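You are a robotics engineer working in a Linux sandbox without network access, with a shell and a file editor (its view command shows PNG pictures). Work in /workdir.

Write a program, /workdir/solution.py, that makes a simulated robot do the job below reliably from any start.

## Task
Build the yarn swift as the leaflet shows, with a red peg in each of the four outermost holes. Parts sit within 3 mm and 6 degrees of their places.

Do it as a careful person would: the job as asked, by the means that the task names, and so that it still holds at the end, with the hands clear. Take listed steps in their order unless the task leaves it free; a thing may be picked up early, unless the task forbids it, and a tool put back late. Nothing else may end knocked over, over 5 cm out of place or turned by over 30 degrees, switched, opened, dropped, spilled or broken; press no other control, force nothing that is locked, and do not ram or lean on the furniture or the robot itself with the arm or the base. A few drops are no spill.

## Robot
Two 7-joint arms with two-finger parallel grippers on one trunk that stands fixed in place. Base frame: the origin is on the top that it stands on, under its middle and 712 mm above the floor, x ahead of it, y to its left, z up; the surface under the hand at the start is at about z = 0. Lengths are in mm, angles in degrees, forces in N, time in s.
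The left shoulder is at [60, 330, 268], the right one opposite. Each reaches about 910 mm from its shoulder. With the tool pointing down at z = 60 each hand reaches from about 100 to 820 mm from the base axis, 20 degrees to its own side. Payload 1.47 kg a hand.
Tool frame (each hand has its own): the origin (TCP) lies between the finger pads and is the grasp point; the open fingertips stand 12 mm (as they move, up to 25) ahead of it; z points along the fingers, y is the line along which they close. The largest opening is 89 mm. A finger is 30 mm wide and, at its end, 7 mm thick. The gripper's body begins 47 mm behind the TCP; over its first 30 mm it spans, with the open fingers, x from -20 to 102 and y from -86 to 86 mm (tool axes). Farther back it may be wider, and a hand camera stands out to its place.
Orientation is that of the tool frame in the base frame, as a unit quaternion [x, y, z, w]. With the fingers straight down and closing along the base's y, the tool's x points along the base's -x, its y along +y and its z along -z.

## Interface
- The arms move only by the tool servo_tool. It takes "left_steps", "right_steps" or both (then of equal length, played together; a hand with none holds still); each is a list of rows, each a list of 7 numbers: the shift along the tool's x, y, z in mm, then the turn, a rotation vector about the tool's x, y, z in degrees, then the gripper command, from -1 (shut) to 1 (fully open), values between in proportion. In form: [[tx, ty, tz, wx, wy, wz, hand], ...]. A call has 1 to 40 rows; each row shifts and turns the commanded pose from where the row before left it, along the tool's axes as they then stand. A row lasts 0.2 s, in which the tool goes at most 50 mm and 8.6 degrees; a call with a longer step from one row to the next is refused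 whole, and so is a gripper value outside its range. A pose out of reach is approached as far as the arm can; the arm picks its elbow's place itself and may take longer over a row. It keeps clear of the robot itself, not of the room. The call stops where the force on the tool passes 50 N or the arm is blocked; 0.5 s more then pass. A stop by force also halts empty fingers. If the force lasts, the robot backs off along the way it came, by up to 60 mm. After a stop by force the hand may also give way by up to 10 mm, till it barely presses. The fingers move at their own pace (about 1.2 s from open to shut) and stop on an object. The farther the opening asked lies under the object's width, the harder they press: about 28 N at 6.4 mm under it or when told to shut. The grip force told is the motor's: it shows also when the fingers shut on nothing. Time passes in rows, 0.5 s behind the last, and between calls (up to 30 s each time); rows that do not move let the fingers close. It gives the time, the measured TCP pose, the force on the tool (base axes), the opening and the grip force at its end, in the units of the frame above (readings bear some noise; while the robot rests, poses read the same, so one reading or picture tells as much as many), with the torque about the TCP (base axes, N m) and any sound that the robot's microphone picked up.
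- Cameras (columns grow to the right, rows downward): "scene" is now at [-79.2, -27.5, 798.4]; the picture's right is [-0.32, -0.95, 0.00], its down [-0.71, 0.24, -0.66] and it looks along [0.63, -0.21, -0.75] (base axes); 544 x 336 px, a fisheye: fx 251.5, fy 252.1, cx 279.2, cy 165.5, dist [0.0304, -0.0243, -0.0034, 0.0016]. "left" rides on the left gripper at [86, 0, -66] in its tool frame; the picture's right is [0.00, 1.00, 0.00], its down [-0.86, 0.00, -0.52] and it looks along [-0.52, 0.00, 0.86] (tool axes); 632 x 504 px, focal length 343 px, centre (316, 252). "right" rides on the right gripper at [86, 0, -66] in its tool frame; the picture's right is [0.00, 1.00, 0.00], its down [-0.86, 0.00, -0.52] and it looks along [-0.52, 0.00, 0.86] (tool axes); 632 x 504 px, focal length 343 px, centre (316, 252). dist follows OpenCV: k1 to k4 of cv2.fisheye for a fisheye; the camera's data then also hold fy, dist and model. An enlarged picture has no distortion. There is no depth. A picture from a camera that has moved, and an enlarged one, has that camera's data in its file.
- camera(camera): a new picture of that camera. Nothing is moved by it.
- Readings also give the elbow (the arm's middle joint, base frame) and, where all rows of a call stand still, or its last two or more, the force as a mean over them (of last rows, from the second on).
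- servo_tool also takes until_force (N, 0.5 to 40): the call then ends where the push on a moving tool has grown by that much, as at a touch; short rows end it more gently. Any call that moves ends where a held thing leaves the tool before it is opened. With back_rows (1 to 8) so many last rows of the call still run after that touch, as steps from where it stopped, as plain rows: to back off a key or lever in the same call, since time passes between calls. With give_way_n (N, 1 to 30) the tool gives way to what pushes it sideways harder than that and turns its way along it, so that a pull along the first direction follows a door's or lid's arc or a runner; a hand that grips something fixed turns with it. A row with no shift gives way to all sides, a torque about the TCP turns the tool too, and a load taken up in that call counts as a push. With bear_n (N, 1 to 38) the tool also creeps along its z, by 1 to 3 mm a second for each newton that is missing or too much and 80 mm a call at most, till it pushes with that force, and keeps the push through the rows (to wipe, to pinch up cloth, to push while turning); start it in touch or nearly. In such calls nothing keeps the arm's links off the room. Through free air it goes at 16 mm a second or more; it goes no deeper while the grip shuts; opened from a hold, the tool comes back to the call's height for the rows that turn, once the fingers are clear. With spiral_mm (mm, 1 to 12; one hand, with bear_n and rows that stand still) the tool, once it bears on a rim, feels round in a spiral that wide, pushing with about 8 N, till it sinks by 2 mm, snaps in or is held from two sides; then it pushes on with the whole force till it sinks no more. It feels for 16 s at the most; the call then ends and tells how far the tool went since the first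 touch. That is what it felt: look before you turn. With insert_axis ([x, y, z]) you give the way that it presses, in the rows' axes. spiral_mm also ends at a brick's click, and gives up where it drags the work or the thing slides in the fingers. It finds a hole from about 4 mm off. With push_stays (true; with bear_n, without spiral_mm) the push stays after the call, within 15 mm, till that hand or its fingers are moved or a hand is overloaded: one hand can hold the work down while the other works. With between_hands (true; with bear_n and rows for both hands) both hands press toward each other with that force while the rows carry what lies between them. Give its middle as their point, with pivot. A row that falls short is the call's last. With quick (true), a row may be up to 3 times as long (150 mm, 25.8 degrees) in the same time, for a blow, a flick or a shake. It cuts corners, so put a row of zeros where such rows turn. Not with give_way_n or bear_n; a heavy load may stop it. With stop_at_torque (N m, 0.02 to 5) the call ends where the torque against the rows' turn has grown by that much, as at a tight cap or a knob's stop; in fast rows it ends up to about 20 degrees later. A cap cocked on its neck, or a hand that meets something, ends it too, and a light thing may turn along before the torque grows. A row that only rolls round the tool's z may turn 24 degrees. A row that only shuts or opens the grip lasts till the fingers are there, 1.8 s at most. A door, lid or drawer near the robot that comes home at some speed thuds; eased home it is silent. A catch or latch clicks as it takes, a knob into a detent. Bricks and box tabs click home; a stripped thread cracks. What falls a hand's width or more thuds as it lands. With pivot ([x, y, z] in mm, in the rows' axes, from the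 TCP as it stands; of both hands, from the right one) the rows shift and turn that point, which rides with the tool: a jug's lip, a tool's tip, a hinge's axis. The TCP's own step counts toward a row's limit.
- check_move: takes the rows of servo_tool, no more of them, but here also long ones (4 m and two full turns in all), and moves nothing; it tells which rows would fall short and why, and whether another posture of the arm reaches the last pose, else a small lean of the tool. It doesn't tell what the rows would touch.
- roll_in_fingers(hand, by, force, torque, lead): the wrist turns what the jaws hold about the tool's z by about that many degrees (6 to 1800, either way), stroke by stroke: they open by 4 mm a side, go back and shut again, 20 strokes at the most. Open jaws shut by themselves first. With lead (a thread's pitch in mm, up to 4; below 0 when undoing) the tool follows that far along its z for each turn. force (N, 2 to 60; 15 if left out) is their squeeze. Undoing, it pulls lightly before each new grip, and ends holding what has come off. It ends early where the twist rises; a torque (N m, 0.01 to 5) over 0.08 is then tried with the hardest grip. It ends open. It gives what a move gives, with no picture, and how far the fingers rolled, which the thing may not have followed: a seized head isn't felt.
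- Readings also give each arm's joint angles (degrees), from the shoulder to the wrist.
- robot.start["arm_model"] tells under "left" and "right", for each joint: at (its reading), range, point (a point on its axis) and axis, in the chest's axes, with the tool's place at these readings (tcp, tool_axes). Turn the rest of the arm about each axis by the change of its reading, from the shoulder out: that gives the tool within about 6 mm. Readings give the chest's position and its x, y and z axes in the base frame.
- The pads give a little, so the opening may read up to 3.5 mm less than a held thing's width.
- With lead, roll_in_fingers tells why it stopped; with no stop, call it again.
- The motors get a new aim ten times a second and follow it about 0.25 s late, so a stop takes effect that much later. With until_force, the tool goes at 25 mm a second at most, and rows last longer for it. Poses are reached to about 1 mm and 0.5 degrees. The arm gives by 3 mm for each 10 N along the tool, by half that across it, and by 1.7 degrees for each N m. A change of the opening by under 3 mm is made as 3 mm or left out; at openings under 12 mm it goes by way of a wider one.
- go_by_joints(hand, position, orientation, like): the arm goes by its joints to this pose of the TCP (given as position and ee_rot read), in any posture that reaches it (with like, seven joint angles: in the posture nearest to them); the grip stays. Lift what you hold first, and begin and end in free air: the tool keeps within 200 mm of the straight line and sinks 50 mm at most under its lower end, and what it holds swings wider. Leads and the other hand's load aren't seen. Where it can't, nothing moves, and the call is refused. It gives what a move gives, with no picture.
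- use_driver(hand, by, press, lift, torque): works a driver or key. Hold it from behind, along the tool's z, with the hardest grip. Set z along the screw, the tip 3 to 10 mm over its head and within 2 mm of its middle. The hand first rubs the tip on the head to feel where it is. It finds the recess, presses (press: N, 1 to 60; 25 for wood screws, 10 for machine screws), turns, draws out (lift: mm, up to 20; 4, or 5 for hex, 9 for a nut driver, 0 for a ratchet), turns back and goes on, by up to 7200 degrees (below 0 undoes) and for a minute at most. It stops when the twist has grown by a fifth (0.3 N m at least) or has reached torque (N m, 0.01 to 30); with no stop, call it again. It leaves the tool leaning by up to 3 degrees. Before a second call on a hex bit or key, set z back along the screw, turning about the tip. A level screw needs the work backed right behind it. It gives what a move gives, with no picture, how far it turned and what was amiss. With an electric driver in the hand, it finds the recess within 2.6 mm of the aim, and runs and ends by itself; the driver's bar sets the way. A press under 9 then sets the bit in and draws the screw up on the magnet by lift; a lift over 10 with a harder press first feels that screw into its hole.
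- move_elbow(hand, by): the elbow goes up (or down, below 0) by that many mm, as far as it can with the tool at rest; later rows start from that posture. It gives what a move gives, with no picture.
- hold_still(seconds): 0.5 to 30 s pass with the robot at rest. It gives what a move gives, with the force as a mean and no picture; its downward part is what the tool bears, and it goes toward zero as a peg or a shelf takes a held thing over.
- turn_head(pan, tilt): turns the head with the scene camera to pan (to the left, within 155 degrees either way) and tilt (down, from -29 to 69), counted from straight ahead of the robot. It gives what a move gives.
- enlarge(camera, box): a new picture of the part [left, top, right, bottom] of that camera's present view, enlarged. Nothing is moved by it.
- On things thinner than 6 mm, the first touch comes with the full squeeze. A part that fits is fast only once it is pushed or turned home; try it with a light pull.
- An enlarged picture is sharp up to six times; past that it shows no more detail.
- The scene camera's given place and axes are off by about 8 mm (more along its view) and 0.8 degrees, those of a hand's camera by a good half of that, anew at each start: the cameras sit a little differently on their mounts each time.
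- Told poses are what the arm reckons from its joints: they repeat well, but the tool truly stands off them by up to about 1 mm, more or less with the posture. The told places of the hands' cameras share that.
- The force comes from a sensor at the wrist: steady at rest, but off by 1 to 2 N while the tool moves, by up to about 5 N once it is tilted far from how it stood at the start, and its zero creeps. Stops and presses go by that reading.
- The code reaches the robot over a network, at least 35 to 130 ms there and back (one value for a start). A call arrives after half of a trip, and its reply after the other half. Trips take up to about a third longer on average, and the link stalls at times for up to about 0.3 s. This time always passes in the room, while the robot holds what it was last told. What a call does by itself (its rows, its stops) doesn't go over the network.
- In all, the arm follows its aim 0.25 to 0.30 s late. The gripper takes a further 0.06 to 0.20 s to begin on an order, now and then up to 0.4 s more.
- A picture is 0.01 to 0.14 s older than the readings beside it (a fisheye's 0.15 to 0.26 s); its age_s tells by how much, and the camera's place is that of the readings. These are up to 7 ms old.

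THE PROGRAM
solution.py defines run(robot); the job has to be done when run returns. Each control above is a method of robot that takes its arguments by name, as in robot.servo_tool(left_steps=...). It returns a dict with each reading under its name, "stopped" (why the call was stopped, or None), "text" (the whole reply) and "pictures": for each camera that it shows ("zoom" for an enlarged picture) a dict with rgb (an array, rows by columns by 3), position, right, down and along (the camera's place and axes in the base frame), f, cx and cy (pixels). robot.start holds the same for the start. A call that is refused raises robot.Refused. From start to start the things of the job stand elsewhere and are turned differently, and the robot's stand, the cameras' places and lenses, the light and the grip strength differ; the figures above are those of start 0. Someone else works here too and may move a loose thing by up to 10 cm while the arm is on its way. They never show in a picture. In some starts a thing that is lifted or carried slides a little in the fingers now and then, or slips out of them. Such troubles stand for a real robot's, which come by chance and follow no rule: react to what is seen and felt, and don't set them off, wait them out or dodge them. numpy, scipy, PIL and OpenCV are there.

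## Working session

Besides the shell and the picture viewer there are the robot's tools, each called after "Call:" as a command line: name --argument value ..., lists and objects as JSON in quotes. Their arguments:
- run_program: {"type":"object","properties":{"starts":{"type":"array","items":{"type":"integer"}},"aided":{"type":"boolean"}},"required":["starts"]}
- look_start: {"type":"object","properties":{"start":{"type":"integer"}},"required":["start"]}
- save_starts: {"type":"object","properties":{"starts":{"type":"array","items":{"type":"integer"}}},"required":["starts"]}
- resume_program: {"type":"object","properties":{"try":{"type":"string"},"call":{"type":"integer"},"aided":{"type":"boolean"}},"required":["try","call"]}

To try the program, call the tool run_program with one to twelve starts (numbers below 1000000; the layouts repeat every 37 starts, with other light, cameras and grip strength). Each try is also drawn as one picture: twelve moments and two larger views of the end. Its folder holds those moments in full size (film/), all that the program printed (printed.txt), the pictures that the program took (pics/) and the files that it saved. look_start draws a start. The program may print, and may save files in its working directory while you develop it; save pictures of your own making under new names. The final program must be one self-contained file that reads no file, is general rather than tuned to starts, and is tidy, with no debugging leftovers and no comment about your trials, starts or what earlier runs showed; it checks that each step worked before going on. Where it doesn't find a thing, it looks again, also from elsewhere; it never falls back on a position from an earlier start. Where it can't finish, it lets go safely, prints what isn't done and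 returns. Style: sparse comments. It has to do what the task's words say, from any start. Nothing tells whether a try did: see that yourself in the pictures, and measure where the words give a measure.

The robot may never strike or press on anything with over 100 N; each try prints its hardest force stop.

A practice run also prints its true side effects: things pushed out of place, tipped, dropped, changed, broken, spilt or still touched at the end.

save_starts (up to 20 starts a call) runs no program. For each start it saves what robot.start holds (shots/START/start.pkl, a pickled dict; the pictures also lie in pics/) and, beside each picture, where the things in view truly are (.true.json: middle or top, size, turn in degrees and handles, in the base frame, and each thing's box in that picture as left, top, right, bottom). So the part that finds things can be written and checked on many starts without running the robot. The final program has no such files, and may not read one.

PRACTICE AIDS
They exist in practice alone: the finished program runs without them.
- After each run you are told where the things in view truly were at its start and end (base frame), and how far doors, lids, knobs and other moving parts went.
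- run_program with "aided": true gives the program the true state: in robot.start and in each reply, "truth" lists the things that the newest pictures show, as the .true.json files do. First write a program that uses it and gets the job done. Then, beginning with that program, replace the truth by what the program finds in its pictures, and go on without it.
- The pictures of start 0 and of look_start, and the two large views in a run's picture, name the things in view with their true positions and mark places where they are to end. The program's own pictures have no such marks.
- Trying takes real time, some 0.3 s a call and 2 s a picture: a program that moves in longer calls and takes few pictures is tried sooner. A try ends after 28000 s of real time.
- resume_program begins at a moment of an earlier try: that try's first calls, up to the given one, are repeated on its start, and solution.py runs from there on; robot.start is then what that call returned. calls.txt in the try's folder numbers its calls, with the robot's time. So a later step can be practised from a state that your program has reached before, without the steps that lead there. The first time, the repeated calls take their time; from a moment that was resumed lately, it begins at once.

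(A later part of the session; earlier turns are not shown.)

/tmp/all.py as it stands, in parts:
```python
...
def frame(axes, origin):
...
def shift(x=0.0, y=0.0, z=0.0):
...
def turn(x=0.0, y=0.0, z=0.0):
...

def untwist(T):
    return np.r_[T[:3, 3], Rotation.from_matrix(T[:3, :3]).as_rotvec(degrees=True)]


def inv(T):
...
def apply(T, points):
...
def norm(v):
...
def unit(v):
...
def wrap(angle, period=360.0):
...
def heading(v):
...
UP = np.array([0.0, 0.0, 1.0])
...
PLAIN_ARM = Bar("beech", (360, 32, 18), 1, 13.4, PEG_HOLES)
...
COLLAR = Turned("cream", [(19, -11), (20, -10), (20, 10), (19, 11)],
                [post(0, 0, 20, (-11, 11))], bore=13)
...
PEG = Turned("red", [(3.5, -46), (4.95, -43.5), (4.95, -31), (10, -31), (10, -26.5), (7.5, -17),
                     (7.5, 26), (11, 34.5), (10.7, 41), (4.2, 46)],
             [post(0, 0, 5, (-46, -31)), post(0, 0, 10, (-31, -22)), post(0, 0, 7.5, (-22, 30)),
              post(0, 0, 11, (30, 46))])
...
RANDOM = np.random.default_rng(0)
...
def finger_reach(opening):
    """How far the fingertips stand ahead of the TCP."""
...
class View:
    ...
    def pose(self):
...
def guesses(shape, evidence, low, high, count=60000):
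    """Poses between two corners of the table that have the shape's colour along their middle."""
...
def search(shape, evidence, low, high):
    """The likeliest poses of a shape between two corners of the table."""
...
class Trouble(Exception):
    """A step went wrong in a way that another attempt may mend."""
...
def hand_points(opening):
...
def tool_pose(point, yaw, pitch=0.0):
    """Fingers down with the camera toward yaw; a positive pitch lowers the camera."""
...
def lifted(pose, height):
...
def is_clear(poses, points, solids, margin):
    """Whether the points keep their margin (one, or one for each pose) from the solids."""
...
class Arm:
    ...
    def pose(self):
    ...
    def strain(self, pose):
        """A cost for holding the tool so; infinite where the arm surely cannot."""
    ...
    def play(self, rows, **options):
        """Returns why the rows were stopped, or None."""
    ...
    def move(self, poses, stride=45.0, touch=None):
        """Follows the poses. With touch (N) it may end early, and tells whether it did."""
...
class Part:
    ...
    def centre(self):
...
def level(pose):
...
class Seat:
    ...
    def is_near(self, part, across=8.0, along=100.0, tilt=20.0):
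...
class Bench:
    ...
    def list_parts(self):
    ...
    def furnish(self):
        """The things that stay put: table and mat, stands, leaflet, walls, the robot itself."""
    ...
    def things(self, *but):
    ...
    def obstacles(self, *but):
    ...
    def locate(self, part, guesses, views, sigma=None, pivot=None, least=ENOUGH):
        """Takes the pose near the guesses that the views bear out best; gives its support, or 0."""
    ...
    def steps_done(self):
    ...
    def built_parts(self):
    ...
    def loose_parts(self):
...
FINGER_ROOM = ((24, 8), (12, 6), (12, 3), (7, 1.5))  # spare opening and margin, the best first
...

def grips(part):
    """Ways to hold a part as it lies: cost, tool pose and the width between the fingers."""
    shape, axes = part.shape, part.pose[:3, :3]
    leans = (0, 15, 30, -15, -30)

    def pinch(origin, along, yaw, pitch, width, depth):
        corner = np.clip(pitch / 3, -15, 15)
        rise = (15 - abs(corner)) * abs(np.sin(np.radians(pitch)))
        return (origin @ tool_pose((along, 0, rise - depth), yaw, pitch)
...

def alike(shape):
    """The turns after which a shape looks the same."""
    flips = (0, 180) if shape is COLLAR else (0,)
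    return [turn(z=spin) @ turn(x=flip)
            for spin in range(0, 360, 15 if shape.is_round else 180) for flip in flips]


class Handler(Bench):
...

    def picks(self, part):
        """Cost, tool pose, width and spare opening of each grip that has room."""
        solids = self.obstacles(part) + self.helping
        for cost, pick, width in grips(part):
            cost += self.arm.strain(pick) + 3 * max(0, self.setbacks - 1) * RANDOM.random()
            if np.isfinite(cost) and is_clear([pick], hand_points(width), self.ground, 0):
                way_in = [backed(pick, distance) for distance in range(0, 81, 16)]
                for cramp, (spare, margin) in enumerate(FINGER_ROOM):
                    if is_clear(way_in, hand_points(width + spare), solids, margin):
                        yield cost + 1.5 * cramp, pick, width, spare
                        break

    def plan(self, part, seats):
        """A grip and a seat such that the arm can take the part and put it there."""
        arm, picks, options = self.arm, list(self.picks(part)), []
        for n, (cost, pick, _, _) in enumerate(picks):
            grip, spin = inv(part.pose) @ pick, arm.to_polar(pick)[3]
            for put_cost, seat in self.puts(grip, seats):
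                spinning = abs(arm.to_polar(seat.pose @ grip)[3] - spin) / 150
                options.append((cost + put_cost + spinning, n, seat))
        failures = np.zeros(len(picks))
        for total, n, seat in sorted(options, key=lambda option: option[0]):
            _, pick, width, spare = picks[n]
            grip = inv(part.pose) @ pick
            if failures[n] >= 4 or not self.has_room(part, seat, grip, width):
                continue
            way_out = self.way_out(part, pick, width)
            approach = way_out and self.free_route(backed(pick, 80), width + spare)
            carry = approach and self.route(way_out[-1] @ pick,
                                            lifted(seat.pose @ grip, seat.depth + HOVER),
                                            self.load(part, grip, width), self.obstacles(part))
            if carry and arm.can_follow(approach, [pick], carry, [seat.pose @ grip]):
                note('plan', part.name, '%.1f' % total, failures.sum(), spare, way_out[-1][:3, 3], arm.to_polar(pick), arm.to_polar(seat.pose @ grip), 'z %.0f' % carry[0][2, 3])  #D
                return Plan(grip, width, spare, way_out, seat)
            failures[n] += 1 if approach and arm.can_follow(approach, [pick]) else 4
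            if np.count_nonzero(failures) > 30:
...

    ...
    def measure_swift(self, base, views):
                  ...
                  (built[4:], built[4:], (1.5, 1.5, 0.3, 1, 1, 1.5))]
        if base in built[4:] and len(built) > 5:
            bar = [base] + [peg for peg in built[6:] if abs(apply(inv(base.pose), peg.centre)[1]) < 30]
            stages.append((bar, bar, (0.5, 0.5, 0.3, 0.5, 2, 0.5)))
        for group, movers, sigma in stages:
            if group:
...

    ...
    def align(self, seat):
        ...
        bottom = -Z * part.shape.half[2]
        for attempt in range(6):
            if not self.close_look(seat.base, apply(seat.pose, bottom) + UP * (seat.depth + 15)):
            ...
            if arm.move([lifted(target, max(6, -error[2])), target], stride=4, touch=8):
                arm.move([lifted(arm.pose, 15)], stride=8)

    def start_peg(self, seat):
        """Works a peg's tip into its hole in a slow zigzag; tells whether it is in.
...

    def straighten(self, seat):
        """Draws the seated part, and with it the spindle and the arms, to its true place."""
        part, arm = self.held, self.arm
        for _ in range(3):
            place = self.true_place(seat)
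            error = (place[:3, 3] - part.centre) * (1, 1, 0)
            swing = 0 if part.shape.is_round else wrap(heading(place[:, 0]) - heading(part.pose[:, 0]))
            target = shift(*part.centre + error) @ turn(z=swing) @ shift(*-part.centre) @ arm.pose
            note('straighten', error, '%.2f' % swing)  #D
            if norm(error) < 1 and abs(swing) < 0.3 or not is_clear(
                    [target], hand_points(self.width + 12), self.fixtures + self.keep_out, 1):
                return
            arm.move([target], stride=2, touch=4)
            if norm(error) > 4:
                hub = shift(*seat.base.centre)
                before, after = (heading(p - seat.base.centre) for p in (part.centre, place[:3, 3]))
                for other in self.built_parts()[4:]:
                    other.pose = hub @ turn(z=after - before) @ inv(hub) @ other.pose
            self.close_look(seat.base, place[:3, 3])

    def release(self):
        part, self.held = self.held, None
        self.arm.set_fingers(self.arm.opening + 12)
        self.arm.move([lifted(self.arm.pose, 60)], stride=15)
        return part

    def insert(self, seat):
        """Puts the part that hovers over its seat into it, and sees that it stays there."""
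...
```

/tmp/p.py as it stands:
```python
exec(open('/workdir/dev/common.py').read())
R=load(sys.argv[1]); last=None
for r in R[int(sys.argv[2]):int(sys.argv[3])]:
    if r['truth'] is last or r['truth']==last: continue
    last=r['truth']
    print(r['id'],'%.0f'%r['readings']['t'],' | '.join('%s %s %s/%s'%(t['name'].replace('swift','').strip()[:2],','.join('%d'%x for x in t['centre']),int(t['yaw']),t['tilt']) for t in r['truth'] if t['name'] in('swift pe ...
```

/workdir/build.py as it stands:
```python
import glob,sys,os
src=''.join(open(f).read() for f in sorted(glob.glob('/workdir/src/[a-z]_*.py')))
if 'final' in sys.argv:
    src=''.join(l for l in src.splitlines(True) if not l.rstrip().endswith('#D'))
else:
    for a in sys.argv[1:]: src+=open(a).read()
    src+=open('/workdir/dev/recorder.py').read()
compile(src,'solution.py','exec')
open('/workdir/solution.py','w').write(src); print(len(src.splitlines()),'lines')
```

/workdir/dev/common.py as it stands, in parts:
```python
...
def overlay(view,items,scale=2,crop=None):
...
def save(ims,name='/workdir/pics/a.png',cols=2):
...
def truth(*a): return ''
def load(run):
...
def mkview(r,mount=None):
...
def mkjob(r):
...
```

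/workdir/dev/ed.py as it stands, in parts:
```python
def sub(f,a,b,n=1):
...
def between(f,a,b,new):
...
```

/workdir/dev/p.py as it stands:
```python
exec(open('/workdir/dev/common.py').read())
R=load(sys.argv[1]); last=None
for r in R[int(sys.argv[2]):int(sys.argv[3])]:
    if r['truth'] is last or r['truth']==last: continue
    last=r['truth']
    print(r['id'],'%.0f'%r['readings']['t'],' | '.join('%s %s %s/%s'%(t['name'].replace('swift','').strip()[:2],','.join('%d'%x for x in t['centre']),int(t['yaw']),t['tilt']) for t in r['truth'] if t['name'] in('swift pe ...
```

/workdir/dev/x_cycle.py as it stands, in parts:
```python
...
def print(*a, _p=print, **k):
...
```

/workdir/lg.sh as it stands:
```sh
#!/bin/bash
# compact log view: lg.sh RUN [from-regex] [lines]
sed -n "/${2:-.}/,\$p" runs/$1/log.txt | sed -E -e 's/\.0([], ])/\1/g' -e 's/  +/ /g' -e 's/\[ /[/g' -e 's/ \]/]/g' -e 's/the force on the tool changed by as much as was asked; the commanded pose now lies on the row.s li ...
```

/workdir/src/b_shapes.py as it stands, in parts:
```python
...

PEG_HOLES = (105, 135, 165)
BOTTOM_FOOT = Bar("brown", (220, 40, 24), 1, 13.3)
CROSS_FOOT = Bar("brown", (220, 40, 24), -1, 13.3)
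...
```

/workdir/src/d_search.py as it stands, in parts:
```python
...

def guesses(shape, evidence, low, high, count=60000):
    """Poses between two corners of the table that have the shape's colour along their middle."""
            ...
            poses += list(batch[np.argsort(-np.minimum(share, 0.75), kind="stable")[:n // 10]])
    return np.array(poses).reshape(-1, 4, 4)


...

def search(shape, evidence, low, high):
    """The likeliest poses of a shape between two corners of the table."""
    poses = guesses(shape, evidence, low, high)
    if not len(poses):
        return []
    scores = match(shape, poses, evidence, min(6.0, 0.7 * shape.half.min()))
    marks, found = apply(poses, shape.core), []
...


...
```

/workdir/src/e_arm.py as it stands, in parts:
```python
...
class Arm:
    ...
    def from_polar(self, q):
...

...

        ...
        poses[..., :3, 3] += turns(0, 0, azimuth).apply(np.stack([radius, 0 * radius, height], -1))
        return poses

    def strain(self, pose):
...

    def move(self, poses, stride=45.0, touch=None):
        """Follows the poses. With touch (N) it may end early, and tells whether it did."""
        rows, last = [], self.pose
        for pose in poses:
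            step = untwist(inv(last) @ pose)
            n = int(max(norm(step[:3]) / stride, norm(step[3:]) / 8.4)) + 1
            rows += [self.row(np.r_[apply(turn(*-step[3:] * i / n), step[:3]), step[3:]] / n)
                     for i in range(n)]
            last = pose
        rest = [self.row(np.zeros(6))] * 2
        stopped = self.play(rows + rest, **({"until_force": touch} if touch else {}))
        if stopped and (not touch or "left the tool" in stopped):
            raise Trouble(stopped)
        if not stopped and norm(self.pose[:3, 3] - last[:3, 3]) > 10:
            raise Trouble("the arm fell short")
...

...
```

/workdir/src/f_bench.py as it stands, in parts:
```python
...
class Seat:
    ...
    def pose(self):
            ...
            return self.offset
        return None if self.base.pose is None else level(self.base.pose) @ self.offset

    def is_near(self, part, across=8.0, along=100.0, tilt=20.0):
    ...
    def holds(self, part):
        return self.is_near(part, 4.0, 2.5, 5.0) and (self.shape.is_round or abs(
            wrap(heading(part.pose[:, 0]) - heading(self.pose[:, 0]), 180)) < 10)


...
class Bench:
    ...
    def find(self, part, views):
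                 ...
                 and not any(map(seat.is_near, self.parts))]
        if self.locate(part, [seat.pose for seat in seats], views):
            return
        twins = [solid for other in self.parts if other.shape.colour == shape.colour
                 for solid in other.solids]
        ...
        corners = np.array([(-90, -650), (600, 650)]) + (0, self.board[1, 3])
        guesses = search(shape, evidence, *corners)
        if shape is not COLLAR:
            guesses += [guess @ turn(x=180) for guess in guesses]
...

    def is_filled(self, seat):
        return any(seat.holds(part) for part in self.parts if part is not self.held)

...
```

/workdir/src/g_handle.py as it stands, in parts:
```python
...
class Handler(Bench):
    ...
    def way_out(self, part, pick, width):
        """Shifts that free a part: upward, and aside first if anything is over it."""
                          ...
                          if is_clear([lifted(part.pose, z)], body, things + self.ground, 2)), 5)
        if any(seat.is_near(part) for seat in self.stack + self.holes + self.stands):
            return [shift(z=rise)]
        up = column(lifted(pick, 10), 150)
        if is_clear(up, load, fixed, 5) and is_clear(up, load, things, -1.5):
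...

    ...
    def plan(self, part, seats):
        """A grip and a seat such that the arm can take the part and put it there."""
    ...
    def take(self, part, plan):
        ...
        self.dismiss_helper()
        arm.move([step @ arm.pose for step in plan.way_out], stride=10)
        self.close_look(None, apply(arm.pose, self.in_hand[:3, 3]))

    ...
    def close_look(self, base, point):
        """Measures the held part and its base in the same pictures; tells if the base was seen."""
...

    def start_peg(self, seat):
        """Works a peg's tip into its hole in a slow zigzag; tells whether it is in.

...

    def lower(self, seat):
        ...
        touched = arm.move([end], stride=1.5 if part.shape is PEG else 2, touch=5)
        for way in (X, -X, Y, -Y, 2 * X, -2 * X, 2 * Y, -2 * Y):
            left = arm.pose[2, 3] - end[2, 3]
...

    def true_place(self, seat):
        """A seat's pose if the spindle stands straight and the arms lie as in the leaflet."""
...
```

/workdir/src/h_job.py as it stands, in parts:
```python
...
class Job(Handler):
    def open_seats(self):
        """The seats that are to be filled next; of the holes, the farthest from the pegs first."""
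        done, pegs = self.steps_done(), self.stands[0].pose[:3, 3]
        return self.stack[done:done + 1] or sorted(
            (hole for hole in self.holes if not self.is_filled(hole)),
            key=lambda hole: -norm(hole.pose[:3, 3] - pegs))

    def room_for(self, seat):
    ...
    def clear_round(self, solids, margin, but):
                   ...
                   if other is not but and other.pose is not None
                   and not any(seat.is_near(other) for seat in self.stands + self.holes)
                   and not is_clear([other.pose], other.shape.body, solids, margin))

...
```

```bash
cd /workdir && cat > /tmp/b.py <<'EOF'
exec(open('/workdir/dev/common.py').read())
note=lambda *a:0
S=[]
for run in sorted(glob.glob('/workdir/runs/030_*')):
    R=load(os.path.basename(run))
    for i in range(6,len(R)-1):
        a,b=R[i],R[i+1]
        if a['held'] is None or a['held']<6 or a['pic']['f']<400: continue
        P=[p for _,p in b['parts']]; peg=P[a['held']]
        if peg is None or P[4] is None or P[5] is None or not 104<peg[2,3]<113: continue
        j,s=min(((j,s) for j in (4,5) for s in (-1,1)),key=lambda js:norm(apply(P[js[0]],(165*js[1],0,40))-peg[:3,3]))
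        hole=apply(P[j],(165*s,0,9)); v=mkview(a)
        e,h=apply(inv(peg),[v.pose[:3,3],hole]); d=h-e; p=e-d*(e[:2]@d[:2])/(d[:2]@d[:2])
        if norm(h[:2])<4:
            P0=[p for _,p in a['parts']]
            h0=apply(P0[j],(165*s,0,9))
            S.append((j,h0[2],hole[2],apply(peg,p)[2],norm(p[:2]),R[i-3:i+2],s))
for j in (4,5):
    A=np.array([x[1:5] for x in S if x[0]==j]); print(j,len(A),'aligned-ray %.2f %.2f  started-ray %.2f %.2f  ray %.2f %.2f miss %.2f'%((A[:,0]-A[:,2]).mean(),(A[:,0]-A[:,2]).std(),(A[:,1]-A[:,2]).mean(),(A[:,1]-A[:,2]).std(),A[:,2].mean(),A[:,2].std(),A[:,3].max()))
pickle.dump(S,open('/tmp/S.pkl','wb'))
x=S[1]; r=x[5][1]; v=mkview(r); P=[p for _,p in x[5][2]['parts']]
save([overlay(v,[],2,(150,30,480,300)),overlay(v,[(PLAIN_ARM,P[x[0]])],2,(150,30,480,300))])
EOF
timeout 550 python /tmp/b.py
```

```text
4 23 aligned-ray -0.67 0.52  started-ray -0.54 0.57  ray 69.77 0.60 miss 0.99
5 32 aligned-ray -0.49 0.93  started-ray -0.58 0.77  ray 69.12 1.51 miss 0.66
```

View /workdir/pics/a.png

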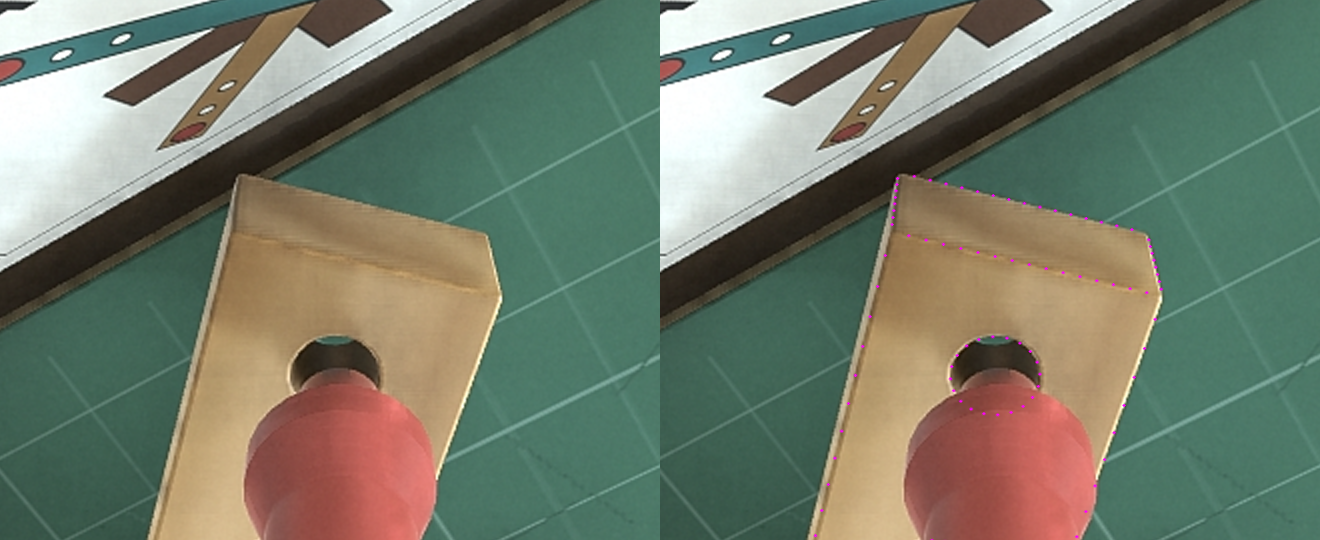

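```bash
cd /workdir && for s in 4 3 10 15; do echo "== $s"; W=150 ./lg.sh 030_start$s "plan peg" 2000 | grep -E "plan peg|started|straighten|servo|TROUBLE" | tail -6; python dev/p.py 030_start$s -9 1000 | cut -c1-150 | head -4; done
```

```text
== 4
[306 438] plan peg 1.9 0 24 [0. 0. 45.] [-49.7 439.6 85.2 4.8 -0.6 15.] [-51.2 171.7 134.1 5.1 -1.3 14.9] z 130
[330 481] started False [0.9 -1.4 10.6] [0.8 -1. 8.9 -0.5 -0. 1.]
[343 506] started False [1. -1.1 11.8] [0.9 -0.9 10.7 -0.3 -0.1 0.9]
[356 531] started False [0.5 -0.4 10.8] [0.3 -0.1 10.5 -0.4 -0.3 0.4]
[359 534] straighten [4.1 -5.2 -0.] 0.00
[362 537] straighten [0.6 -0. 0.] 0.00
174 534 pl 286,-350,61 132/0 | te 286,-349,61 42/0 | pe 176,-226,101 11/0 | pe 163,-459,101 -83/1
175 537 pl 286,-350,61 132/0 | te 285,-350,61 44/1 | pe 175,-228,101 12/0 | pe 167,-464,101 -83/1
177 541 sp 286,-350,54 -148/0 | pl 286,-350,61 132/0 | te 285,-350,61 44/0 | pe 175,-228,101 12/0 | pe 166,-464,101 -83/0
179 551 sp 286,-350,54 -148/0 | pl 286,-350,61 132/0 | te 285,-350,61 44/0 | pe 397,-471,101 -77/0 | pe 166,-464,101 -83/0
== 3
[327 437] straighten [3.2 2.1 0.] 0.00
[330 439] straighten [-0.1 -0.2 0.] 0.00
[336 444] plan peg 1.9 0 24 [0. 0. 45.] [-49.6 439.3 86. 4.6 -1.3 15.1] [-51.6 173.3 133.8 6.5 -1.7 14.9] z 131
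[366 491] started False [0.6 -0.6 5.] [0.4 -0.5 6.6 -0.2 -0.2 0.9]
[369 494] straighten [3. -2.9 0.] 0.00
[372 496] straighten [-0.4 0.2 0.] 0.00
178 494 pl 284,-349,61 133/0 | te 285,-349,61 -136/1 | pe 171,-230,101 13/0 | pe 166,-463,99 -91/0
179 496 pl 285,-349,61 134/0 | te 285,-349,61 -135/0 | pe 170,-230,101 14/0 | pe 169,-466,100 -91/0
181 499 sp 285,-349,54 -148/0 | pl 285,-349,61 134/0 | te 285,-349,61 -135/1 | pe 170,-230,101 14/0 | pe 169,-465,103 -91/1
183 508 sp 285,-349,54 -148/0 | pl 285,-349,61 134/0 | te 285,-349,61 -135/1 | pe 399,-468,101 -76/0 | pe 169,-465,103 -91/1
== 10
[377 517] straighten [0.6 -1.3 0.] 0.00
[380 519] straighten [0.5 -0.2 0.] 0.00
[386 524] plan peg 3.4 0 24 [0. 0. 45.] [-54.3 487.7 86.2 -5.8 1.4 14.8] [19.2 117.1 132.9 -4.9 1.3 14.9] z 206
[413 569] started False [-0.2 -0.4 6.8] [-0.2 -0.3 7.4 -0.2 0. -0.8]
[416 572] straighten [0.5 -2.5 0.] 0.00
[419 574] straighten [0.3 -0.8 -0.] 0.00
202 572 pl 285,251,61 -45/0 | te 285,251,61 45/0 | pe 401,369,101 -30/0 | pe 169,134,101 -94/0 | pe 402,135,102 -75/0 | pe 168,367,100 -15/0
203 574 pl 286,250,61 -44/0 | te 285,251,61 46/0 | pe 401,369,101 -29/0 | pe 170,132,101 -93/0 | pe 404,136,102 -75/0 | pe 168,365,100 -15/0
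205 578 pl 286,250,61 -44/0 | te 286,250,61 46/0 | pe 401,369,101 -29/0 | pe 171,132,101 -93/0 | pe 404,135,101 -75/0 | pe 168,365,101 -17/0
207 587 sp 285,250,54 -168/0 | pl 286,250,61 -44/0 | te 286,250,61 46/0 | pe 401,369,101 -29/0 | pe 171,132,101 -93/0 | pe 404,135,101 -75/0 | pe 168,
== 15
[504 682] straighten [-1.9 0. 0.] 0.00
[507 684] straighten [-0.1 0.1 0.] 0.00
[513 689] plan peg 3.8 0 24 [0. 0. 45.] [-39.5 369.3 86. -20.5 10.4 28.1] [-17.6 110.9 133.2 -13.4 6.9 29.2] z 131
[537 729] started False [0.6 -0.7 8.1] [0.3 -0.3 9.4 -0.5 -0.4 0.7]
[540 732] straighten [1.1 -2.3 -0.] 0.00
[543 734] straighten [0.4 -0.3 0.] 0.00
216 732 pl 286,-249,61 134/0 | te 286,-249,61 -136/0 | pe 171,-130,101 1/0 | pe 167,-363,101 -60/0
217 734 pl 286,-249,61 134/0 | te 286,-249,61 -135/0 | pe 171,-130,101 1/0 | pe 168,-365,101 -61/0
219 738 pl 286,-249,61 134/0 | te 286,-249,61 -135/1 | pe 171,-130,101 1/0 | pe 168,-365,103 -61/1
221 747 sp 286,-249,54 -144/1 | pl 286,-249,61 134/0 | te 286,-249,61 -135/1 | pe 399,-368,101 -44/0 | pe 168,-365,103 -61/1
```

```bash
cd /workdir && W=150 ./lg.sh 030_start4 "306 438" 2000 | grep -B9 "started" | head -10; python dev/v.py 030_start4 1 152 154 160
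```

```text
[326 465] locate peg [153 154] 1 0.95 [-0.1 0. -0.1 -0.4 -0.1 -0.] T [168 -464 121] -91.0/0 e[-1.3 1.3 -0.4]
[326 465] swift bottom foot 2 0.83 [-0.1 -0.2 0.3 -0. -0. -0.] T [286 -350 18] -90.0/0 e[-0.4 0.7 0.7]
[326 465] swift plain arm 5 0.96 [-0. 0.2 -0.2 -0.1 0.1 0.1] T [286 -349 61] 134.0/0 e[-0.5 0.6 0.7]
[326 465] swift teal arm 2 0.94 [-0.1 0.1 -0.1 -0.2 -0.2 -0.] T [286 -349 61] 44.0/0 e[-0.4 0.5 0.7]
[326 465] align [-0.1 0.1 0.1] 0.3
[330 481] locate peg [155 156] 1 0.97 [-0. -0.1 0.9 -0.2 0.1 -0.] T [166 -463 111] -81.0/1 e[-0.6 1.1 -0.8]
[330 481] swift bottom foot 2 0.77 [0.2 -0.1 -0.1 -0. 0. -0.1] T [286 -350 18] -90.0/0 e[-0.2 0.6 0.6]
[330 481] swift plain arm 5 0.94 [-0.3 0.1 -0.2 0.1 0.1 -0.7] T [286 -349 61] 133.0/0 e[-0.6 0.7 0.4]
[330 481] swift teal arm 2 0.91 [-0.1 0.1 -0.1 0.2 0.1 -0.] T [285 -349 61] 43.0/0 e[0.4 0.6 0.3]
[330 481] started False [0.9 -1.4 10.6] [0.8 -1. 8.9 -0.5 -0. 1.]
```

View /workdir/pics/a.png

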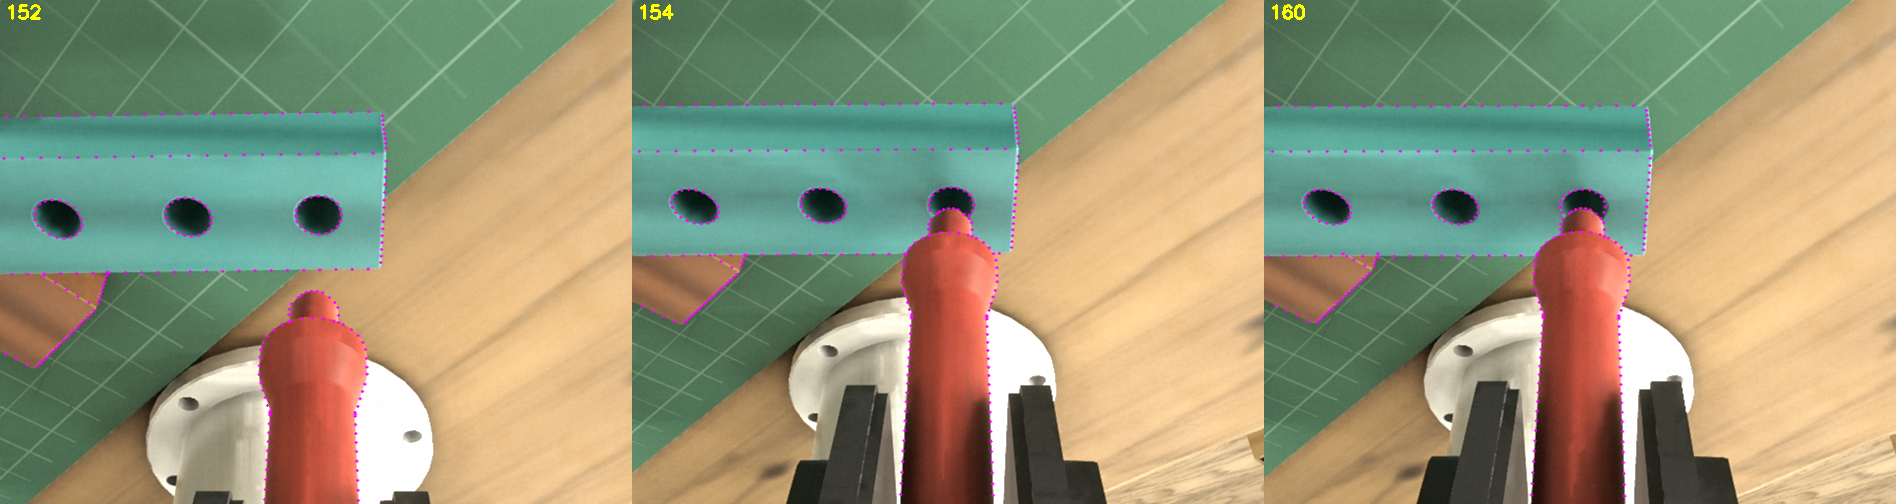

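```bash
cd /workdir && cat dev/ed.py && cat > /tmp/e1.py <<'EOF'
exec(open('/workdir/dev/ed.py').read())
sub('e','''        rows, last = [], self.pose
        for pose in poses:
            step = untwist(inv(last) @ pose)
            n = int(max(norm(step[:3]) / stride, norm(step[3:]) / 8.4)) + 1
            rows += [self.row(np.r_[apply(turn(*-step[3:] * i / n), step[:3]), step[3:]] / n)
                     for i in range(n)]
            last = pose
        rest = [self.row(np.zeros(6))] * 2
        stopped = self.play(rows + rest, **({"until_force": touch} if touch else {}))
''','''        steps, last = [], self.pose
        for pose in poses:
            step = untwist(inv(last) @ pose)
            n = int(max(norm(step[:3]) / stride, norm(step[3:]) / 8.4)) + 1
            steps += [np.r_[apply(turn(*-step[3:] * i / n), step[:3]), step[3:]] / n
                      for i in range(n)]
            last = pose
        steps = np.vstack([steps, np.zeros((2, 6))])
        # Shifts count in tenths of a mm; what rounding takes from one row goes to the next.
        steps[:, :3] = np.diff(steps[:, :3].cumsum(0).round(1), axis=0, prepend=0)
        if touch:
            options["until_force"] = touch
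        stopped = self.play([self.row(step) for step in steps], **options)
''')
sub('e','def move(self, poses, stride=45.0, touch=None):','def move(self, poses, stride=45.0, touch=None, **options):')
sub('e','if not stopped and norm(self.pose','if not stopped and "bear_n" not in options and norm(self.pose')

sub('f','''        return None if self.base.pose is None else level(self.base.pose) @ self.offset
''','''        if self.base.pose is None:
            return None
        pose = level(self.base.pose) @ self.offset
        return lifted(pose, (self.base.pose @ self.offset - pose)[2, 3])
''')
sub('f','''        return self.is_near(part, 4.0, 2.5, 5.0) and (self.shape.is_round or abs(
            wrap(heading(part.pose[:, 0]) - heading(self.pose[:, 0]), 180)) < 10)
''','''        along = 4.0 if self.shape is PEG else 2.5
        tilt = 8.0 if self.shape is TEAL_ARM else 5.0  # a single peg may tip it
        return self.is_near(part, 4.5, along, tilt) and (self.shape.is_round or abs(
            wrap(heading(part.pose[:, 0]) - heading(self.pose[:, 0]), 180)) < 20)

    def leaning(self):
        """Poses of a pin that stands askew here."""
        tip = shift(z=self.shape.half[2])
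        return [self.pose @ inv(tip) @ shift(z=tilt / 3) @ turn(z=way) @ turn(x=tilt) @ tip
                for tilt in range(6, 40, 4) for way in range(0, 360, 10)]
''')
sub('f','''        if self.locate(part, [seat.pose for seat in seats], views):
            return
''','''        yaws = range(-15, 16, 3) if shape is PLAIN_ARM else (0,)
        if self.locate(part, [seat.pose @ turn(z=yaw) for seat in seats for yaw in yaws], views):
            return
''')
sub('f','''        guesses = search(shape, evidence, *corners)
''','''        guesses = search(shape, evidence, lying(shape, evidence, *corners))
        if shape is PEG:
            guesses += search(shape, evidence, [pose for seat in seats for pose in seat.leaning()])
''')
sub('d','def guesses(shape, evidence, low, high, count=60000):','def lying(shape, evidence, low, high, count=60000):')
sub('d','''    return np.array(poses).reshape(-1, 4, 4)
''','''    return poses
''')
sub('d','''def search(shape, evidence, low, high):
    """The likeliest poses of a shape between two corners of the table."""
    poses = guesses(shape, evidence, low, high)
    if not len(poses):
        return []
''','''def search(shape, evidence, poses):
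    """The few likeliest poses of a shape near any of the given ones."""
    if not poses:
        return []
    poses = np.array(poses)
''')
sub('f','''    def is_filled(self, seat):
''','''    def is_mounted(self, part):
        """Whether a part is on the hub, or stands in a hole or a stand, however badly."""
        return norm((part.centre - self.foot.centre)[:2]) < 8 or any(
            seat.is_near(part, 30, 20, 42) for seat in self.holes + self.stands)

    def is_filled(self, seat):
''')

sub('g','''        if any(seat.is_near(part) for seat in self.stack + self.holes + self.stands):
            return [shift(z=rise)]
''','''        if self.is_mounted(part):
            out = shift(*part.pose[:3, 2] * part.pose[2, 2] * 15)
            return [out, lifted(out, rise - 15)]
''')
sub('g','''        arm.move([step @ arm.pose for step in plan.way_out], stride=10)
''','''        way_out = [step @ arm.pose for step in plan.way_out]
        if any(hole.is_near(part, 30, 20, 42) for hole in self.holes):
            arm.move(way_out[:1], stride=1)
        arm.move(way_out, stride=10)
''')
between('g','    def start_peg(self, seat):','        for way in (X, -X, Y','''    def shoulder_gap(self, seat):
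        """How far a peg has still to go into its hole; infinite if its tip isn't in it."""
        if not self.close_look(seat.base, seat.pose[:3, 3] - 20 * UP):
            return np.inf
        eye, mouth = apply(inv(self.held.pose), [(self.arm.pose @ CAMERA_MOUNT)[:3, 3], apply(
            seat.base.pose @ seat.offset, PEG_SHOULDER * Z)])
        # The mouth truly lies where the line of sight to it meets the peg's axis.
        sight = mouth - eye
        met = eye - sight * (eye[:2] @ sight[:2]) / (sight[:2] @ sight[:2])
        note('gap %.1f miss %.1f off %.1f' % (PEG_SHOULDER - met[2], norm(met[:2]), norm(mouth[:2])), truth(self.held, self.held.pose))  #D
        is_in = norm(met[:2]) < 1.4 and norm(mouth[:2]) < 2.5 and met[2] > 2 - PEG.half[2]
        return PEG_SHOULDER - met[2] if is_in else np.inf

    def lower_peg(self, seat):
        """Works a peg into its hole in a slow zigzag; tells whether its shoulder rests.

        The arms tip at the least push, and any jolt between peg and arm throws the pegs out.
        """
        peg, arm = self.held, self.arm
        start, sway = arm.pose, 1.6 * seat.base.pose[:3, 0]
        depths = np.arange(2.4, peg.centre[2] - seat.pose[2, 3] - 9, 0.3)
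        path = [shift(*sway * (-1) ** n - depth * UP) @ start for n, depth in enumerate(depths)]
        touched = arm.move(path + [lifted(start, -depths[-1] - 0.2)], stride=1.5, touch=5)
        gap = self.shoulder_gap(seat)
        for more in (1.4, 0.5):
            if not touched and 0.8 < gap < np.inf:
                drop = max(gap + more, peg.centre[2] - self.true_place(seat)[2, 3] - 0.5)
                touched = arm.move([lifted(arm.pose, -drop)], stride=1.5, touch=5)
                gap = self.shoulder_gap(seat)
        return gap < 1.5 and seat.is_near(peg, 4, 5)

    def lower(self, seat):
        """Lowers the held part until it rests; tells whether it went into its seat."""
        part, arm = self.held, self.arm
        if seat.base and part.shape is PEG:
            return self.lower_peg(seat)
        end = shift(*self.true_place(seat)[:3, 3] - 1.5 * UP - part.centre) @ arm.pose
        touched = arm.move([end], stride=2, touch=5)
''')
sub('b','''PEG_HOLES = (105, 135, 165)
''','''PEG_HOLES, PEG_SHOULDER = (105, 135, 165), -31
''')
sub('h','''        """The seats that are to be filled next; of the holes, the farthest from the pegs first."""
        done, pegs = self.steps_done(), self.stands[0].pose[:3, 3]
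        return self.stack[done:done + 1] or sorted(
            (hole for hole in self.holes if not self.is_filled(hole)),
            key=lambda hole: -norm(hole.pose[:3, 3] - pegs))
''','''        """The seats that are to be filled next. The teal arm gets both its pegs first."""
        done, pegs = self.steps_done(), self.stands[0].pose[:3, 3]
        holes = [hole for hole in self.holes if not self.is_filled(hole)]
        return self.stack[done:done + 1] or sorted(
            (hole for hole in holes if hole.base is holes[-1].base),
            key=lambda hole: -norm(hole.pose[:3, 3] - pegs))
''')
sub('h','''                   and not any(seat.is_near(other) for seat in self.stands + self.holes)
''','''                   and not self.is_mounted(other)
''')
EOF
python /tmp/e1.py && grep -n "def lower(self" -A22 src/g_handle.py
```

```text
def sub(f,a,b,n=1):
    f='/workdir/src/'+[x for x in __import__('os').listdir('/workdir/src') if x.startswith(f+'_')][0] if len(f)==1 else f
    s=open(f).read(); assert s.count(a)>=1,(f,a); assert n==0 or s.count(a)==1,('many',f,a); open(f,'w').write(s.replace(a,b))
def between(f,a,b,new):
    f='/workdir/src/'+[x for x in __import__('os').listdir('/workdir/src') if x.startswith(f+'_')][0] if len(f)==1 else f
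    s=open(f).read(); i=s.index(a); j=s.index(b,i+1) if b else len(s); open(f,'w').write(s[:i]+new+s[j:])
285:    def lower(self, seat):
286-        """Lowers the held part until it rests; tells whether it went into its seat."""
287-        part, arm = self.held, self.arm
288-        if seat.base and part.shape is PEG:
289-            return self.lower_peg(seat)
290-        end = shift(*self.true_place(seat)[:3, 3] - 1.5 * UP - part.centre) @ arm.pose
291-        touched = arm.move([end], stride=2, touch=5)
292-        for way in (X, -X, Y, -Y, 2 * X, -2 * X, 2 * Y, -2 * Y):
293-            left = arm.pose[2, 3] - end[2, 3]
294-            if not touched or left < 3.5 or not seat.depth:
295-                break
296-            aside = shift(*seat.pose[:3, :3] @ way * 0.8) @ end
297-            touched = arm.move([lifted(aside, left), lifted(aside, left - 3), end], stride=2, touch=7)
298-        seen = self.close_look(seat.base, seat.pose[:3, 3] - UP * part.shape.half[2] / 2)
299-        note('lowered', touched, arm.pose[:3, 3] - end[:3, 3], untwist(inv(seat.pose) @ part.pose))  #D
300-        return seen and seat.is_near(part, 4, 5)
301-
302-    def true_place(self, seat):
303-        """A seat's pose if the spindle stands straight and the arms lie as in the leaflet."""
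304-        if seat.base is None:
305-            return seat.pose
306-        hub = level(self.foot.pose)
307-        base = inv(hub) @ seat.base.pose
```

```bash
cd /workdir && cat > /tmp/e2.py <<'EOF'
exec(open('/workdir/dev/ed.py').read())
sub('g','depths = np.arange(2.4, peg.centre[2] - seat.pose[2, 3] - 9, 0.3)','depths = peg.centre[2] - seat.pose[2, 3] - seat.depth + np.arange(-1.6, 6, 0.3)')
sub('g','''                arm.move([lifted(arm.pose, 15)], stride=8)
''','''                arm.move([lifted(arm.pose, 15)], stride=8)
        raise Trouble(f"the {part.name} can't be lined up")
''')
sub('g','for attempt in range(6):','for attempt in range(9):')
sub('g','''        if base in built[4:] and len(built) > 5:
            bar = [base] + [peg for peg in built[6:] if abs(apply(inv(base.pose), peg.centre)[1]) < 30]
            stages.append((bar, bar, (0.5, 0.5, 0.3, 0.5, 2, 0.5)))
''','''        for bar in sorted(built[4:6], key=lambda bar: bar is base) if built[5:] else ():
            group = [bar] + [peg for peg in built[6:] if abs(apply(inv(bar.pose), peg.centre)[1]) < 30]
            stages.append((group, group, (0.5, 0.5, 0.3, 0.5, 2, 1)))
''')
between('g','    def straighten(self, seat):','    def release(self):','''    def straighten(self, seat):
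        """Draws the seated part, and with it the spindle and the arms, to its true place."""
        part, arm, hub = self.held, self.arm, self.foot.centre
        for _ in range(3):
            place, rotor = self.true_place(seat), self.built_parts()[4:]
            error = (place[:3, 3] - part.centre) * (1, 1, 0)
            swing = 0 if part.shape.is_round else wrap(heading(place[:, 0]) - heading(part.pose[:, 0]))
            path = [shift(*error) @ swung(part.centre, swing) @ arm.pose]
            for bar in rotor[:2] if self.loose_parts() == [part] else ():
                lag = wrap(heading(bar.pose[:, 0]) - heading(self.stack[3].pose[:, 0]), 90)
                note('lag', bar.name, '%.2f' % lag)  #D
                if bar is not seat.base and abs(lag) > 0.5:
                    path.insert(0, swung(hub, -np.sign(lag) * LAP_PLAY) @ path[0])
            note('straighten', error, '%.2f' % swing)  #D
            if norm(error) < 1 and abs(swing) < 0.3 and len(path) == 1 or not is_clear(
                    path, hand_points(self.width + 12), self.fixtures + self.keep_out, 1):
                return
            arm.move(path, stride=1.5, touch=4)
            if norm(error) > 4 and part.shape is PEG:
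                swing = heading(place[:3, 3] - hub) - heading(part.centre - hub)
            for other in rotor if abs(swing) > LAP_PLAY else ():
                other.pose = swung(hub, swing) @ other.pose
            self.close_look(seat.base, place[:3, 3])

''')
sub('a','''def untwist(T):''','''def swung(centre, yaw):
    return shift(*centre) @ turn(z=yaw) @ shift(*-centre)


def untwist(T):''')
sub('b','''PEG_HOLES, PEG_SHOULDER = (105, 135, 165), -31
''','''PEG_HOLES, PEG_SHOULDER = (105, 135, 165), -31
LAP_PLAY = 1.4  # how far one arm turns before it takes the other along
''')
EOF
python /tmp/e2.py && cat > /tmp/ly2.py <<'EOF'
exec(open('/workdir/dev/common.py').read())
P=pickle.load(open('/workdir/dev/lying.pkl','rb')); out=[]
for run,g in itertools.groupby(P,key=lambda p:p[0]):
    R=load(run)
    for p in g:
        c=np.array(p[3:6]); best=None
        for r in R:
            for n,Q in r['parts']:
                if n==p[2] and Q is not None and norm(Q[:3,3]-c)<3: best=Q
        if best is not None: out.append((round(wrap(heading(best[:,2])-p[6])),p[7]))
print(out)
EOF
timeout 500 python /tmp/ly2.py
```

```text
[(47, 61), (-91, 89), (90, 89), (-153, 125), (-86, 89), (99, 94), (88, 89), (86, 89), (86, 89), (-85, 89), (-74, 37), (-90, 90), (-93, 89), (-91, 89), (-91, 89), (88, 89), (102, 94), (-90, 89), (-93, 89), (-86, 84), (103, 89), (102, 71), (91, 89), (79, 66), (-91, 89), (-86, 89), (-90, 89), (-90, 89), (-90, 89), (90, 89), (89, 89), (86, 93), (88, 89), (90, 89), (86, 89), (-89, 90), (-93, 94), (81, 103), (-92, 89), (-86, 89), (91, 94), (-91, 89), (90, 89), (79, 92), (94, 89), (88, 89), (90, 89), (90, 89), (95, 89), (94, 89), (89, 89), (-91, 89), (94, 84), (-88, 89), (91, 89)]
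```

```bash
cd /workdir && sed -i 's/out.append((round.*$/out.append((run,p[1],p[2],best))/; s/^print(out)/pickle.dump(out,open("\/workdir\/dev\/lying.pkl2","wb"))/' /tmp/ly2.py && timeout 500 python /tmp/ly2.py && cat > /tmp/e3.py <<'EOF'
exec(open('/workdir/dev/ed.py').read())
between('g','def grips(part):','def alike(shape):','''def grips(shape, pose):
    """Ways to hold a shape as it lies: cost, tool pose and the width between the fingers."""
    axes, leans, rolls = pose[:3, :3], (0, 15, 30, -15, -30), (0,)

    def pinch(origin, along, yaw, pitch, width, depth):
        corner = np.clip(pitch / 3, -15, 15)
        rise = (15 - abs(corner)) * abs(np.sin(np.radians(pitch)))
        return (origin @ tool_pose((along, 0, rise - depth), yaw, pitch)
                @ shift(-corner, 0, -finger_reach(width)))

    if shape.is_round and abs(axes[2, 2]) > 0.5:
        origin = pose @ turn(x=0 if axes[2, 2] > 0 else 180)
        width = 2 * shape.half[0]
        for yaw, pitch in itertools.product(range(0, 360, 15), leans):
            if shape is COLLAR:
                yield abs(pitch) / 8, pinch(origin, 0, yaw, pitch, width, 7), width
            else:
                yield abs(pitch) / 8, origin @ tool_pose((0, 0, 33), yaw, pitch), width
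        if abs(axes[2, 2]) > 0.9:
            return
    if shape.is_round:
        along, across = axes[:, 2], unit(np.cross(UP, axes[:, 2]))
        width, height = 2 * shape.half[0], shape.half[0]
        spots = (0,) if shape is COLLAR else (26, *range(-40, 47, 12))
        leans, gaps, rolls = leans + LEANS, (1.5, height - 2.5), ROLLS
    else:
        k = 1 if abs(axes[2, 1]) < abs(axes[2, 2]) else 2
        along, across = axes[:, 0], axes[:, k] * np.sign(np.cross(axes[:, 0], axes[:, k])[2])
        width, height = 2 * shape.half[k], shape.half[3 - k]
        spots = [side * (shape.half[1] + d) for d in range(23, int(0.7 * shape.half[0]), 15)
                 for side in (-1, 1)]
        gaps = (2.5, 6, height)
    origin = frame(np.column_stack([along, across, np.cross(along, across)]), pose[:3, 3])
    for spot, yaw, pitch, gap in itertools.product(spots, (0, 180), leans, gaps):
        if shape is PEG:
            width = 2 * np.interp(spot + np.arange(-15, 16), *shape.profile.T[::-1]).max()
        for roll in rolls if gap == gaps[-1] else (0,):
            yield (abs(pitch) / 6 + abs(roll) / 4 + abs(abs(spot) - abs(spots[0])) / 8 + gap / 2,
                   pinch(origin @ turn(x=roll), spot, yaw, pitch, width, height - gap), width)


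''')
between('g','    def picks(self, part):','    def plan(self, part, seats):','''    def picks(self, part, pose):
        """Cost, tool pose, width and spare opening of each grip that has room if a part lies so."""
        solids = self.obstacles(part) + self.helping
        for cost, pick, width in grips(part.shape, pose):
            cost += self.arm.strain(pick) + 3 * max(0, self.setbacks - 1) * RANDOM.random()
            if np.isfinite(cost) and is_clear([pick], hand_points(width), self.ground + solids, 0):
                way_in = [backed(pick, distance) for distance in range(0, 81, 16)]
                for cramp, (spare, margin) in enumerate(FINGER_ROOM):
                    hand = hand_points(width + spare)
                    if is_clear([pick], hand, self.ground, 0) and is_clear(way_in, hand, solids, margin):
                        yield cost + 1.5 * cramp, pick, width, spare
                        break

''')
sub('g','list(self.picks(part)), []','list(self.picks(part, part.pose)), []')
EOF
python /tmp/e3.py; cat > dev/t_pick.py <<'EOF'
exec(open('/workdir/dev/common.py').read())
note=lambda *a:0
L=pickle.load(open('/workdir/dev/lying.pkl2','rb'))
if not os.path.exists('/tmp/bases.pkl'): pickle.dump({s:load(r)[-1] for s,r in((-1,'030_start7'),(1,'030_start10'))},open('/tmp/bases.pkl','wb'))
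B=pickle.load(open('/tmp/bases.pkl','rb'))
def scene(yb,name,pose,seated=3):
    j=mkjob(B[np.sign(yb)]); j.board=shift(265,yb); j.furnish(); j.list_parts()
    j.parked=j.idle.pose
    if name=='spindle':
        j.parts[1].pose=j.stack[0].pose; p=j.spindle
    else:
        for q,s in zip(j.parts[1:],j.stack): q.pose=s.pose
        H=sorted(j.holes,key=lambda h:-norm(h.pose[:3,3]-pose[:3,3]))
        for q,s in list(zip(j.parts[7:],H))[:seated]: q.pose=s.pose
        p=j.parts[6]
    p.pose=pose; return j,p
def ok(j,p): return any(j.way_out(p,pick,w) for _,pick,w,_ in itertools.islice(j.picks(p,p.pose),12))
EOF
cat > /tmp/t1.py <<'EOF'
exec(open('/workdir/dev/t_pick.py').read())
bad=list(range(len(L)))
def run(tag):
    global bad
    t=time.time(); bad=[i for i in bad if not ok(*scene(*L[i][1:]))]; print(tag,len(bad),'%.0fs'%(time.time()-t),bad,flush=True)
LEANS,ROLLS=(),(0,); run('now')
ROLLS=(0,15,-15); run('roll')
LEANS=(45,-45,-60); run('pitch')
def backed(pick,distance): return pick@shift(z=-distance)
run('axial')
for i in bad: print(i,L[i][1],L[i][2],(L[i][3][:3,3]-(0,L[i][1],0)).round(),L[i][3][:3,2])
EOF
timeout 550 python /tmp/t1.py
```

```text
now 16 3s [2, 10, 17, 18, 20, 22, 23, 32, 33, 35, 37, 39, 41, 42, 51, 52]
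roll 11 3s [2, 10, 17, 18, 20, 23, 33, 35, 37, 39, 42]
pitch 10 3s [2, 17, 18, 20, 23, 33, 35, 37, 39, 42]
axial 9 3s [2, 17, 18, 20, 23, 33, 37, 39, 42]
2 -350 peg [403.  37.  17.] [-0.1   0.99  0.03]
17 249 peg [409. -21.  15.] [-0.01  1.    0.03]
18 249 peg [342. -89.  16.] [ 0.75 -0.66  0.01]
20 -353 peg [375.  64.  16.] [ 0.95 -0.33 -0.03]
23 -353 peg [417.  67.  27.] [ 0.22 -0.88  0.42]
33 -345 peg [379.  61.  16.] [-0.35 -0.96  0.  ]
37 -300 peg [328. -61.  25.] [-0.12 -0.97 -0.21]
39 -300 peg [408. -10.  15.] [-0.01 -1.    0.02]
42 -345 peg [387.  55.  18.] [-0.61 -0.79  0.04]
```

```bash
cd /workdir && cat > /tmp/t2.py <<'EOF'
exec(open('/workdir/dev/t_pick.py').read())
LEANS,ROLLS=(45,-45,-60),(0,15,-15)
for i in [2, 17, 18, 20, 23, 33, 35, 37, 39, 42]:
    j,p=scene(*L[i][1:]); P=p.pose; res=[]
    n=len(list(j.picks(p,P)))
    for d in range(0,360,45):
        way=apply(turn(z=heading(P[:,2])+d),X); r='-'
        for dist in (10,20,30,45,60,80,100,130,160):
            Q=shift(*way*dist+UP)@P
            if not is_clear([Q],p.shape.body,j.things(p)+j.fixtures,-3): r='x%d'%dist; break
            p.pose=Q
            if ok(j,p): r='OK%d'%dist; break
        p.pose=P; res.append('%d:%s'%(d,r))
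    j0,p0=scene(*L[i][1:],0); a=ok(j0,p0)
    j0.parts[4].pose=j0.parts[5].pose=None
    print(i,n,'nopegs',a,'norotor',ok(j0,p0),*res,flush=True)
EOF
timeout 550 python /tmp/t2.py
```

```text
2 0 nopegs False norotor True 0:OK80 45:x10 90:x10 135:x10 180:x60 225:x10 270:x10 315:x10
17 0 nopegs False norotor False 0:- 45:x10 90:x10 135:x10 180:x130 225:x10 270:x10 315:x10
18 0 nopegs False norotor True 0:x60 45:x45 90:x60 135:x45 180:x10 225:x10 270:x10 315:OK30
20 0 nopegs False norotor True 0:x10 45:x10 90:x10 135:OK30 180:x45 225:x45 270:x10 315:x10
23 0 nopegs False norotor False 0:x10 45:x10 90:x10 135:x10 180:x80 225:OK20 270:OK20 315:OK20
33 0 nopegs False norotor True 0:x10 45:x10 90:x10 135:x30 180:x80 225:OK45 270:x10 315:x10
35 0 nopegs False norotor True 0:x20 45:x10 90:x10 135:x10 180:OK20 225:OK20 270:OK30 315:x60
37 0 nopegs False norotor True 0:OK20 45:OK20 90:OK45 135:x20 180:x20 225:x20 270:x10 315:x10
39 0 nopegs False norotor False 0:- 45:x10 90:x10 135:x10 180:- 225:x20 270:x10 315:x10
42 0 nopegs False norotor True 0:x10 45:x10 90:x10 135:x10 180:x10 225:OK100 270:x80 315:x10
```

```bash
cd /workdir && for r in runs/02[0-6]_* runs/030_*; do [ -f $r/log.txt ] && awk -v r=$(basename $r) '/ plan [a-z]/ && !/no plan/ {p=$4} / shut /{n++} /servo_tool.*left the tool/ {printf "%s lift %d %s; ", r, n, p}' $r/log.txt; done; echo; python - <<'EOF'
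exec(open('/workdir/dev/ed.py').read())
sub('g','leans + LEANS, (1.5, height - 2.5), ROLLS','leans + (45, -45, -60), (1.5, height - 2.5), (0, 15, -15)')
EOF
python build.py
```

```text
020_start0 lift 4 spindle; 020_start0 lift 8 plain; 020_start6 lift 1 cross; 021_start22 lift 7 teal; 022_start10 lift 11 peg; 022_start14 lift 1 cross; 026_start10 lift 9 peg; 026_start3 lift 4 plain; 026_start8 lift 2 spindle; 026_start9 lift 3 collar; 030_start15 lift 5 teal; 030_start16 lift 1 cross; 030_start8 lift 2 spindle; 
1891 lines
```

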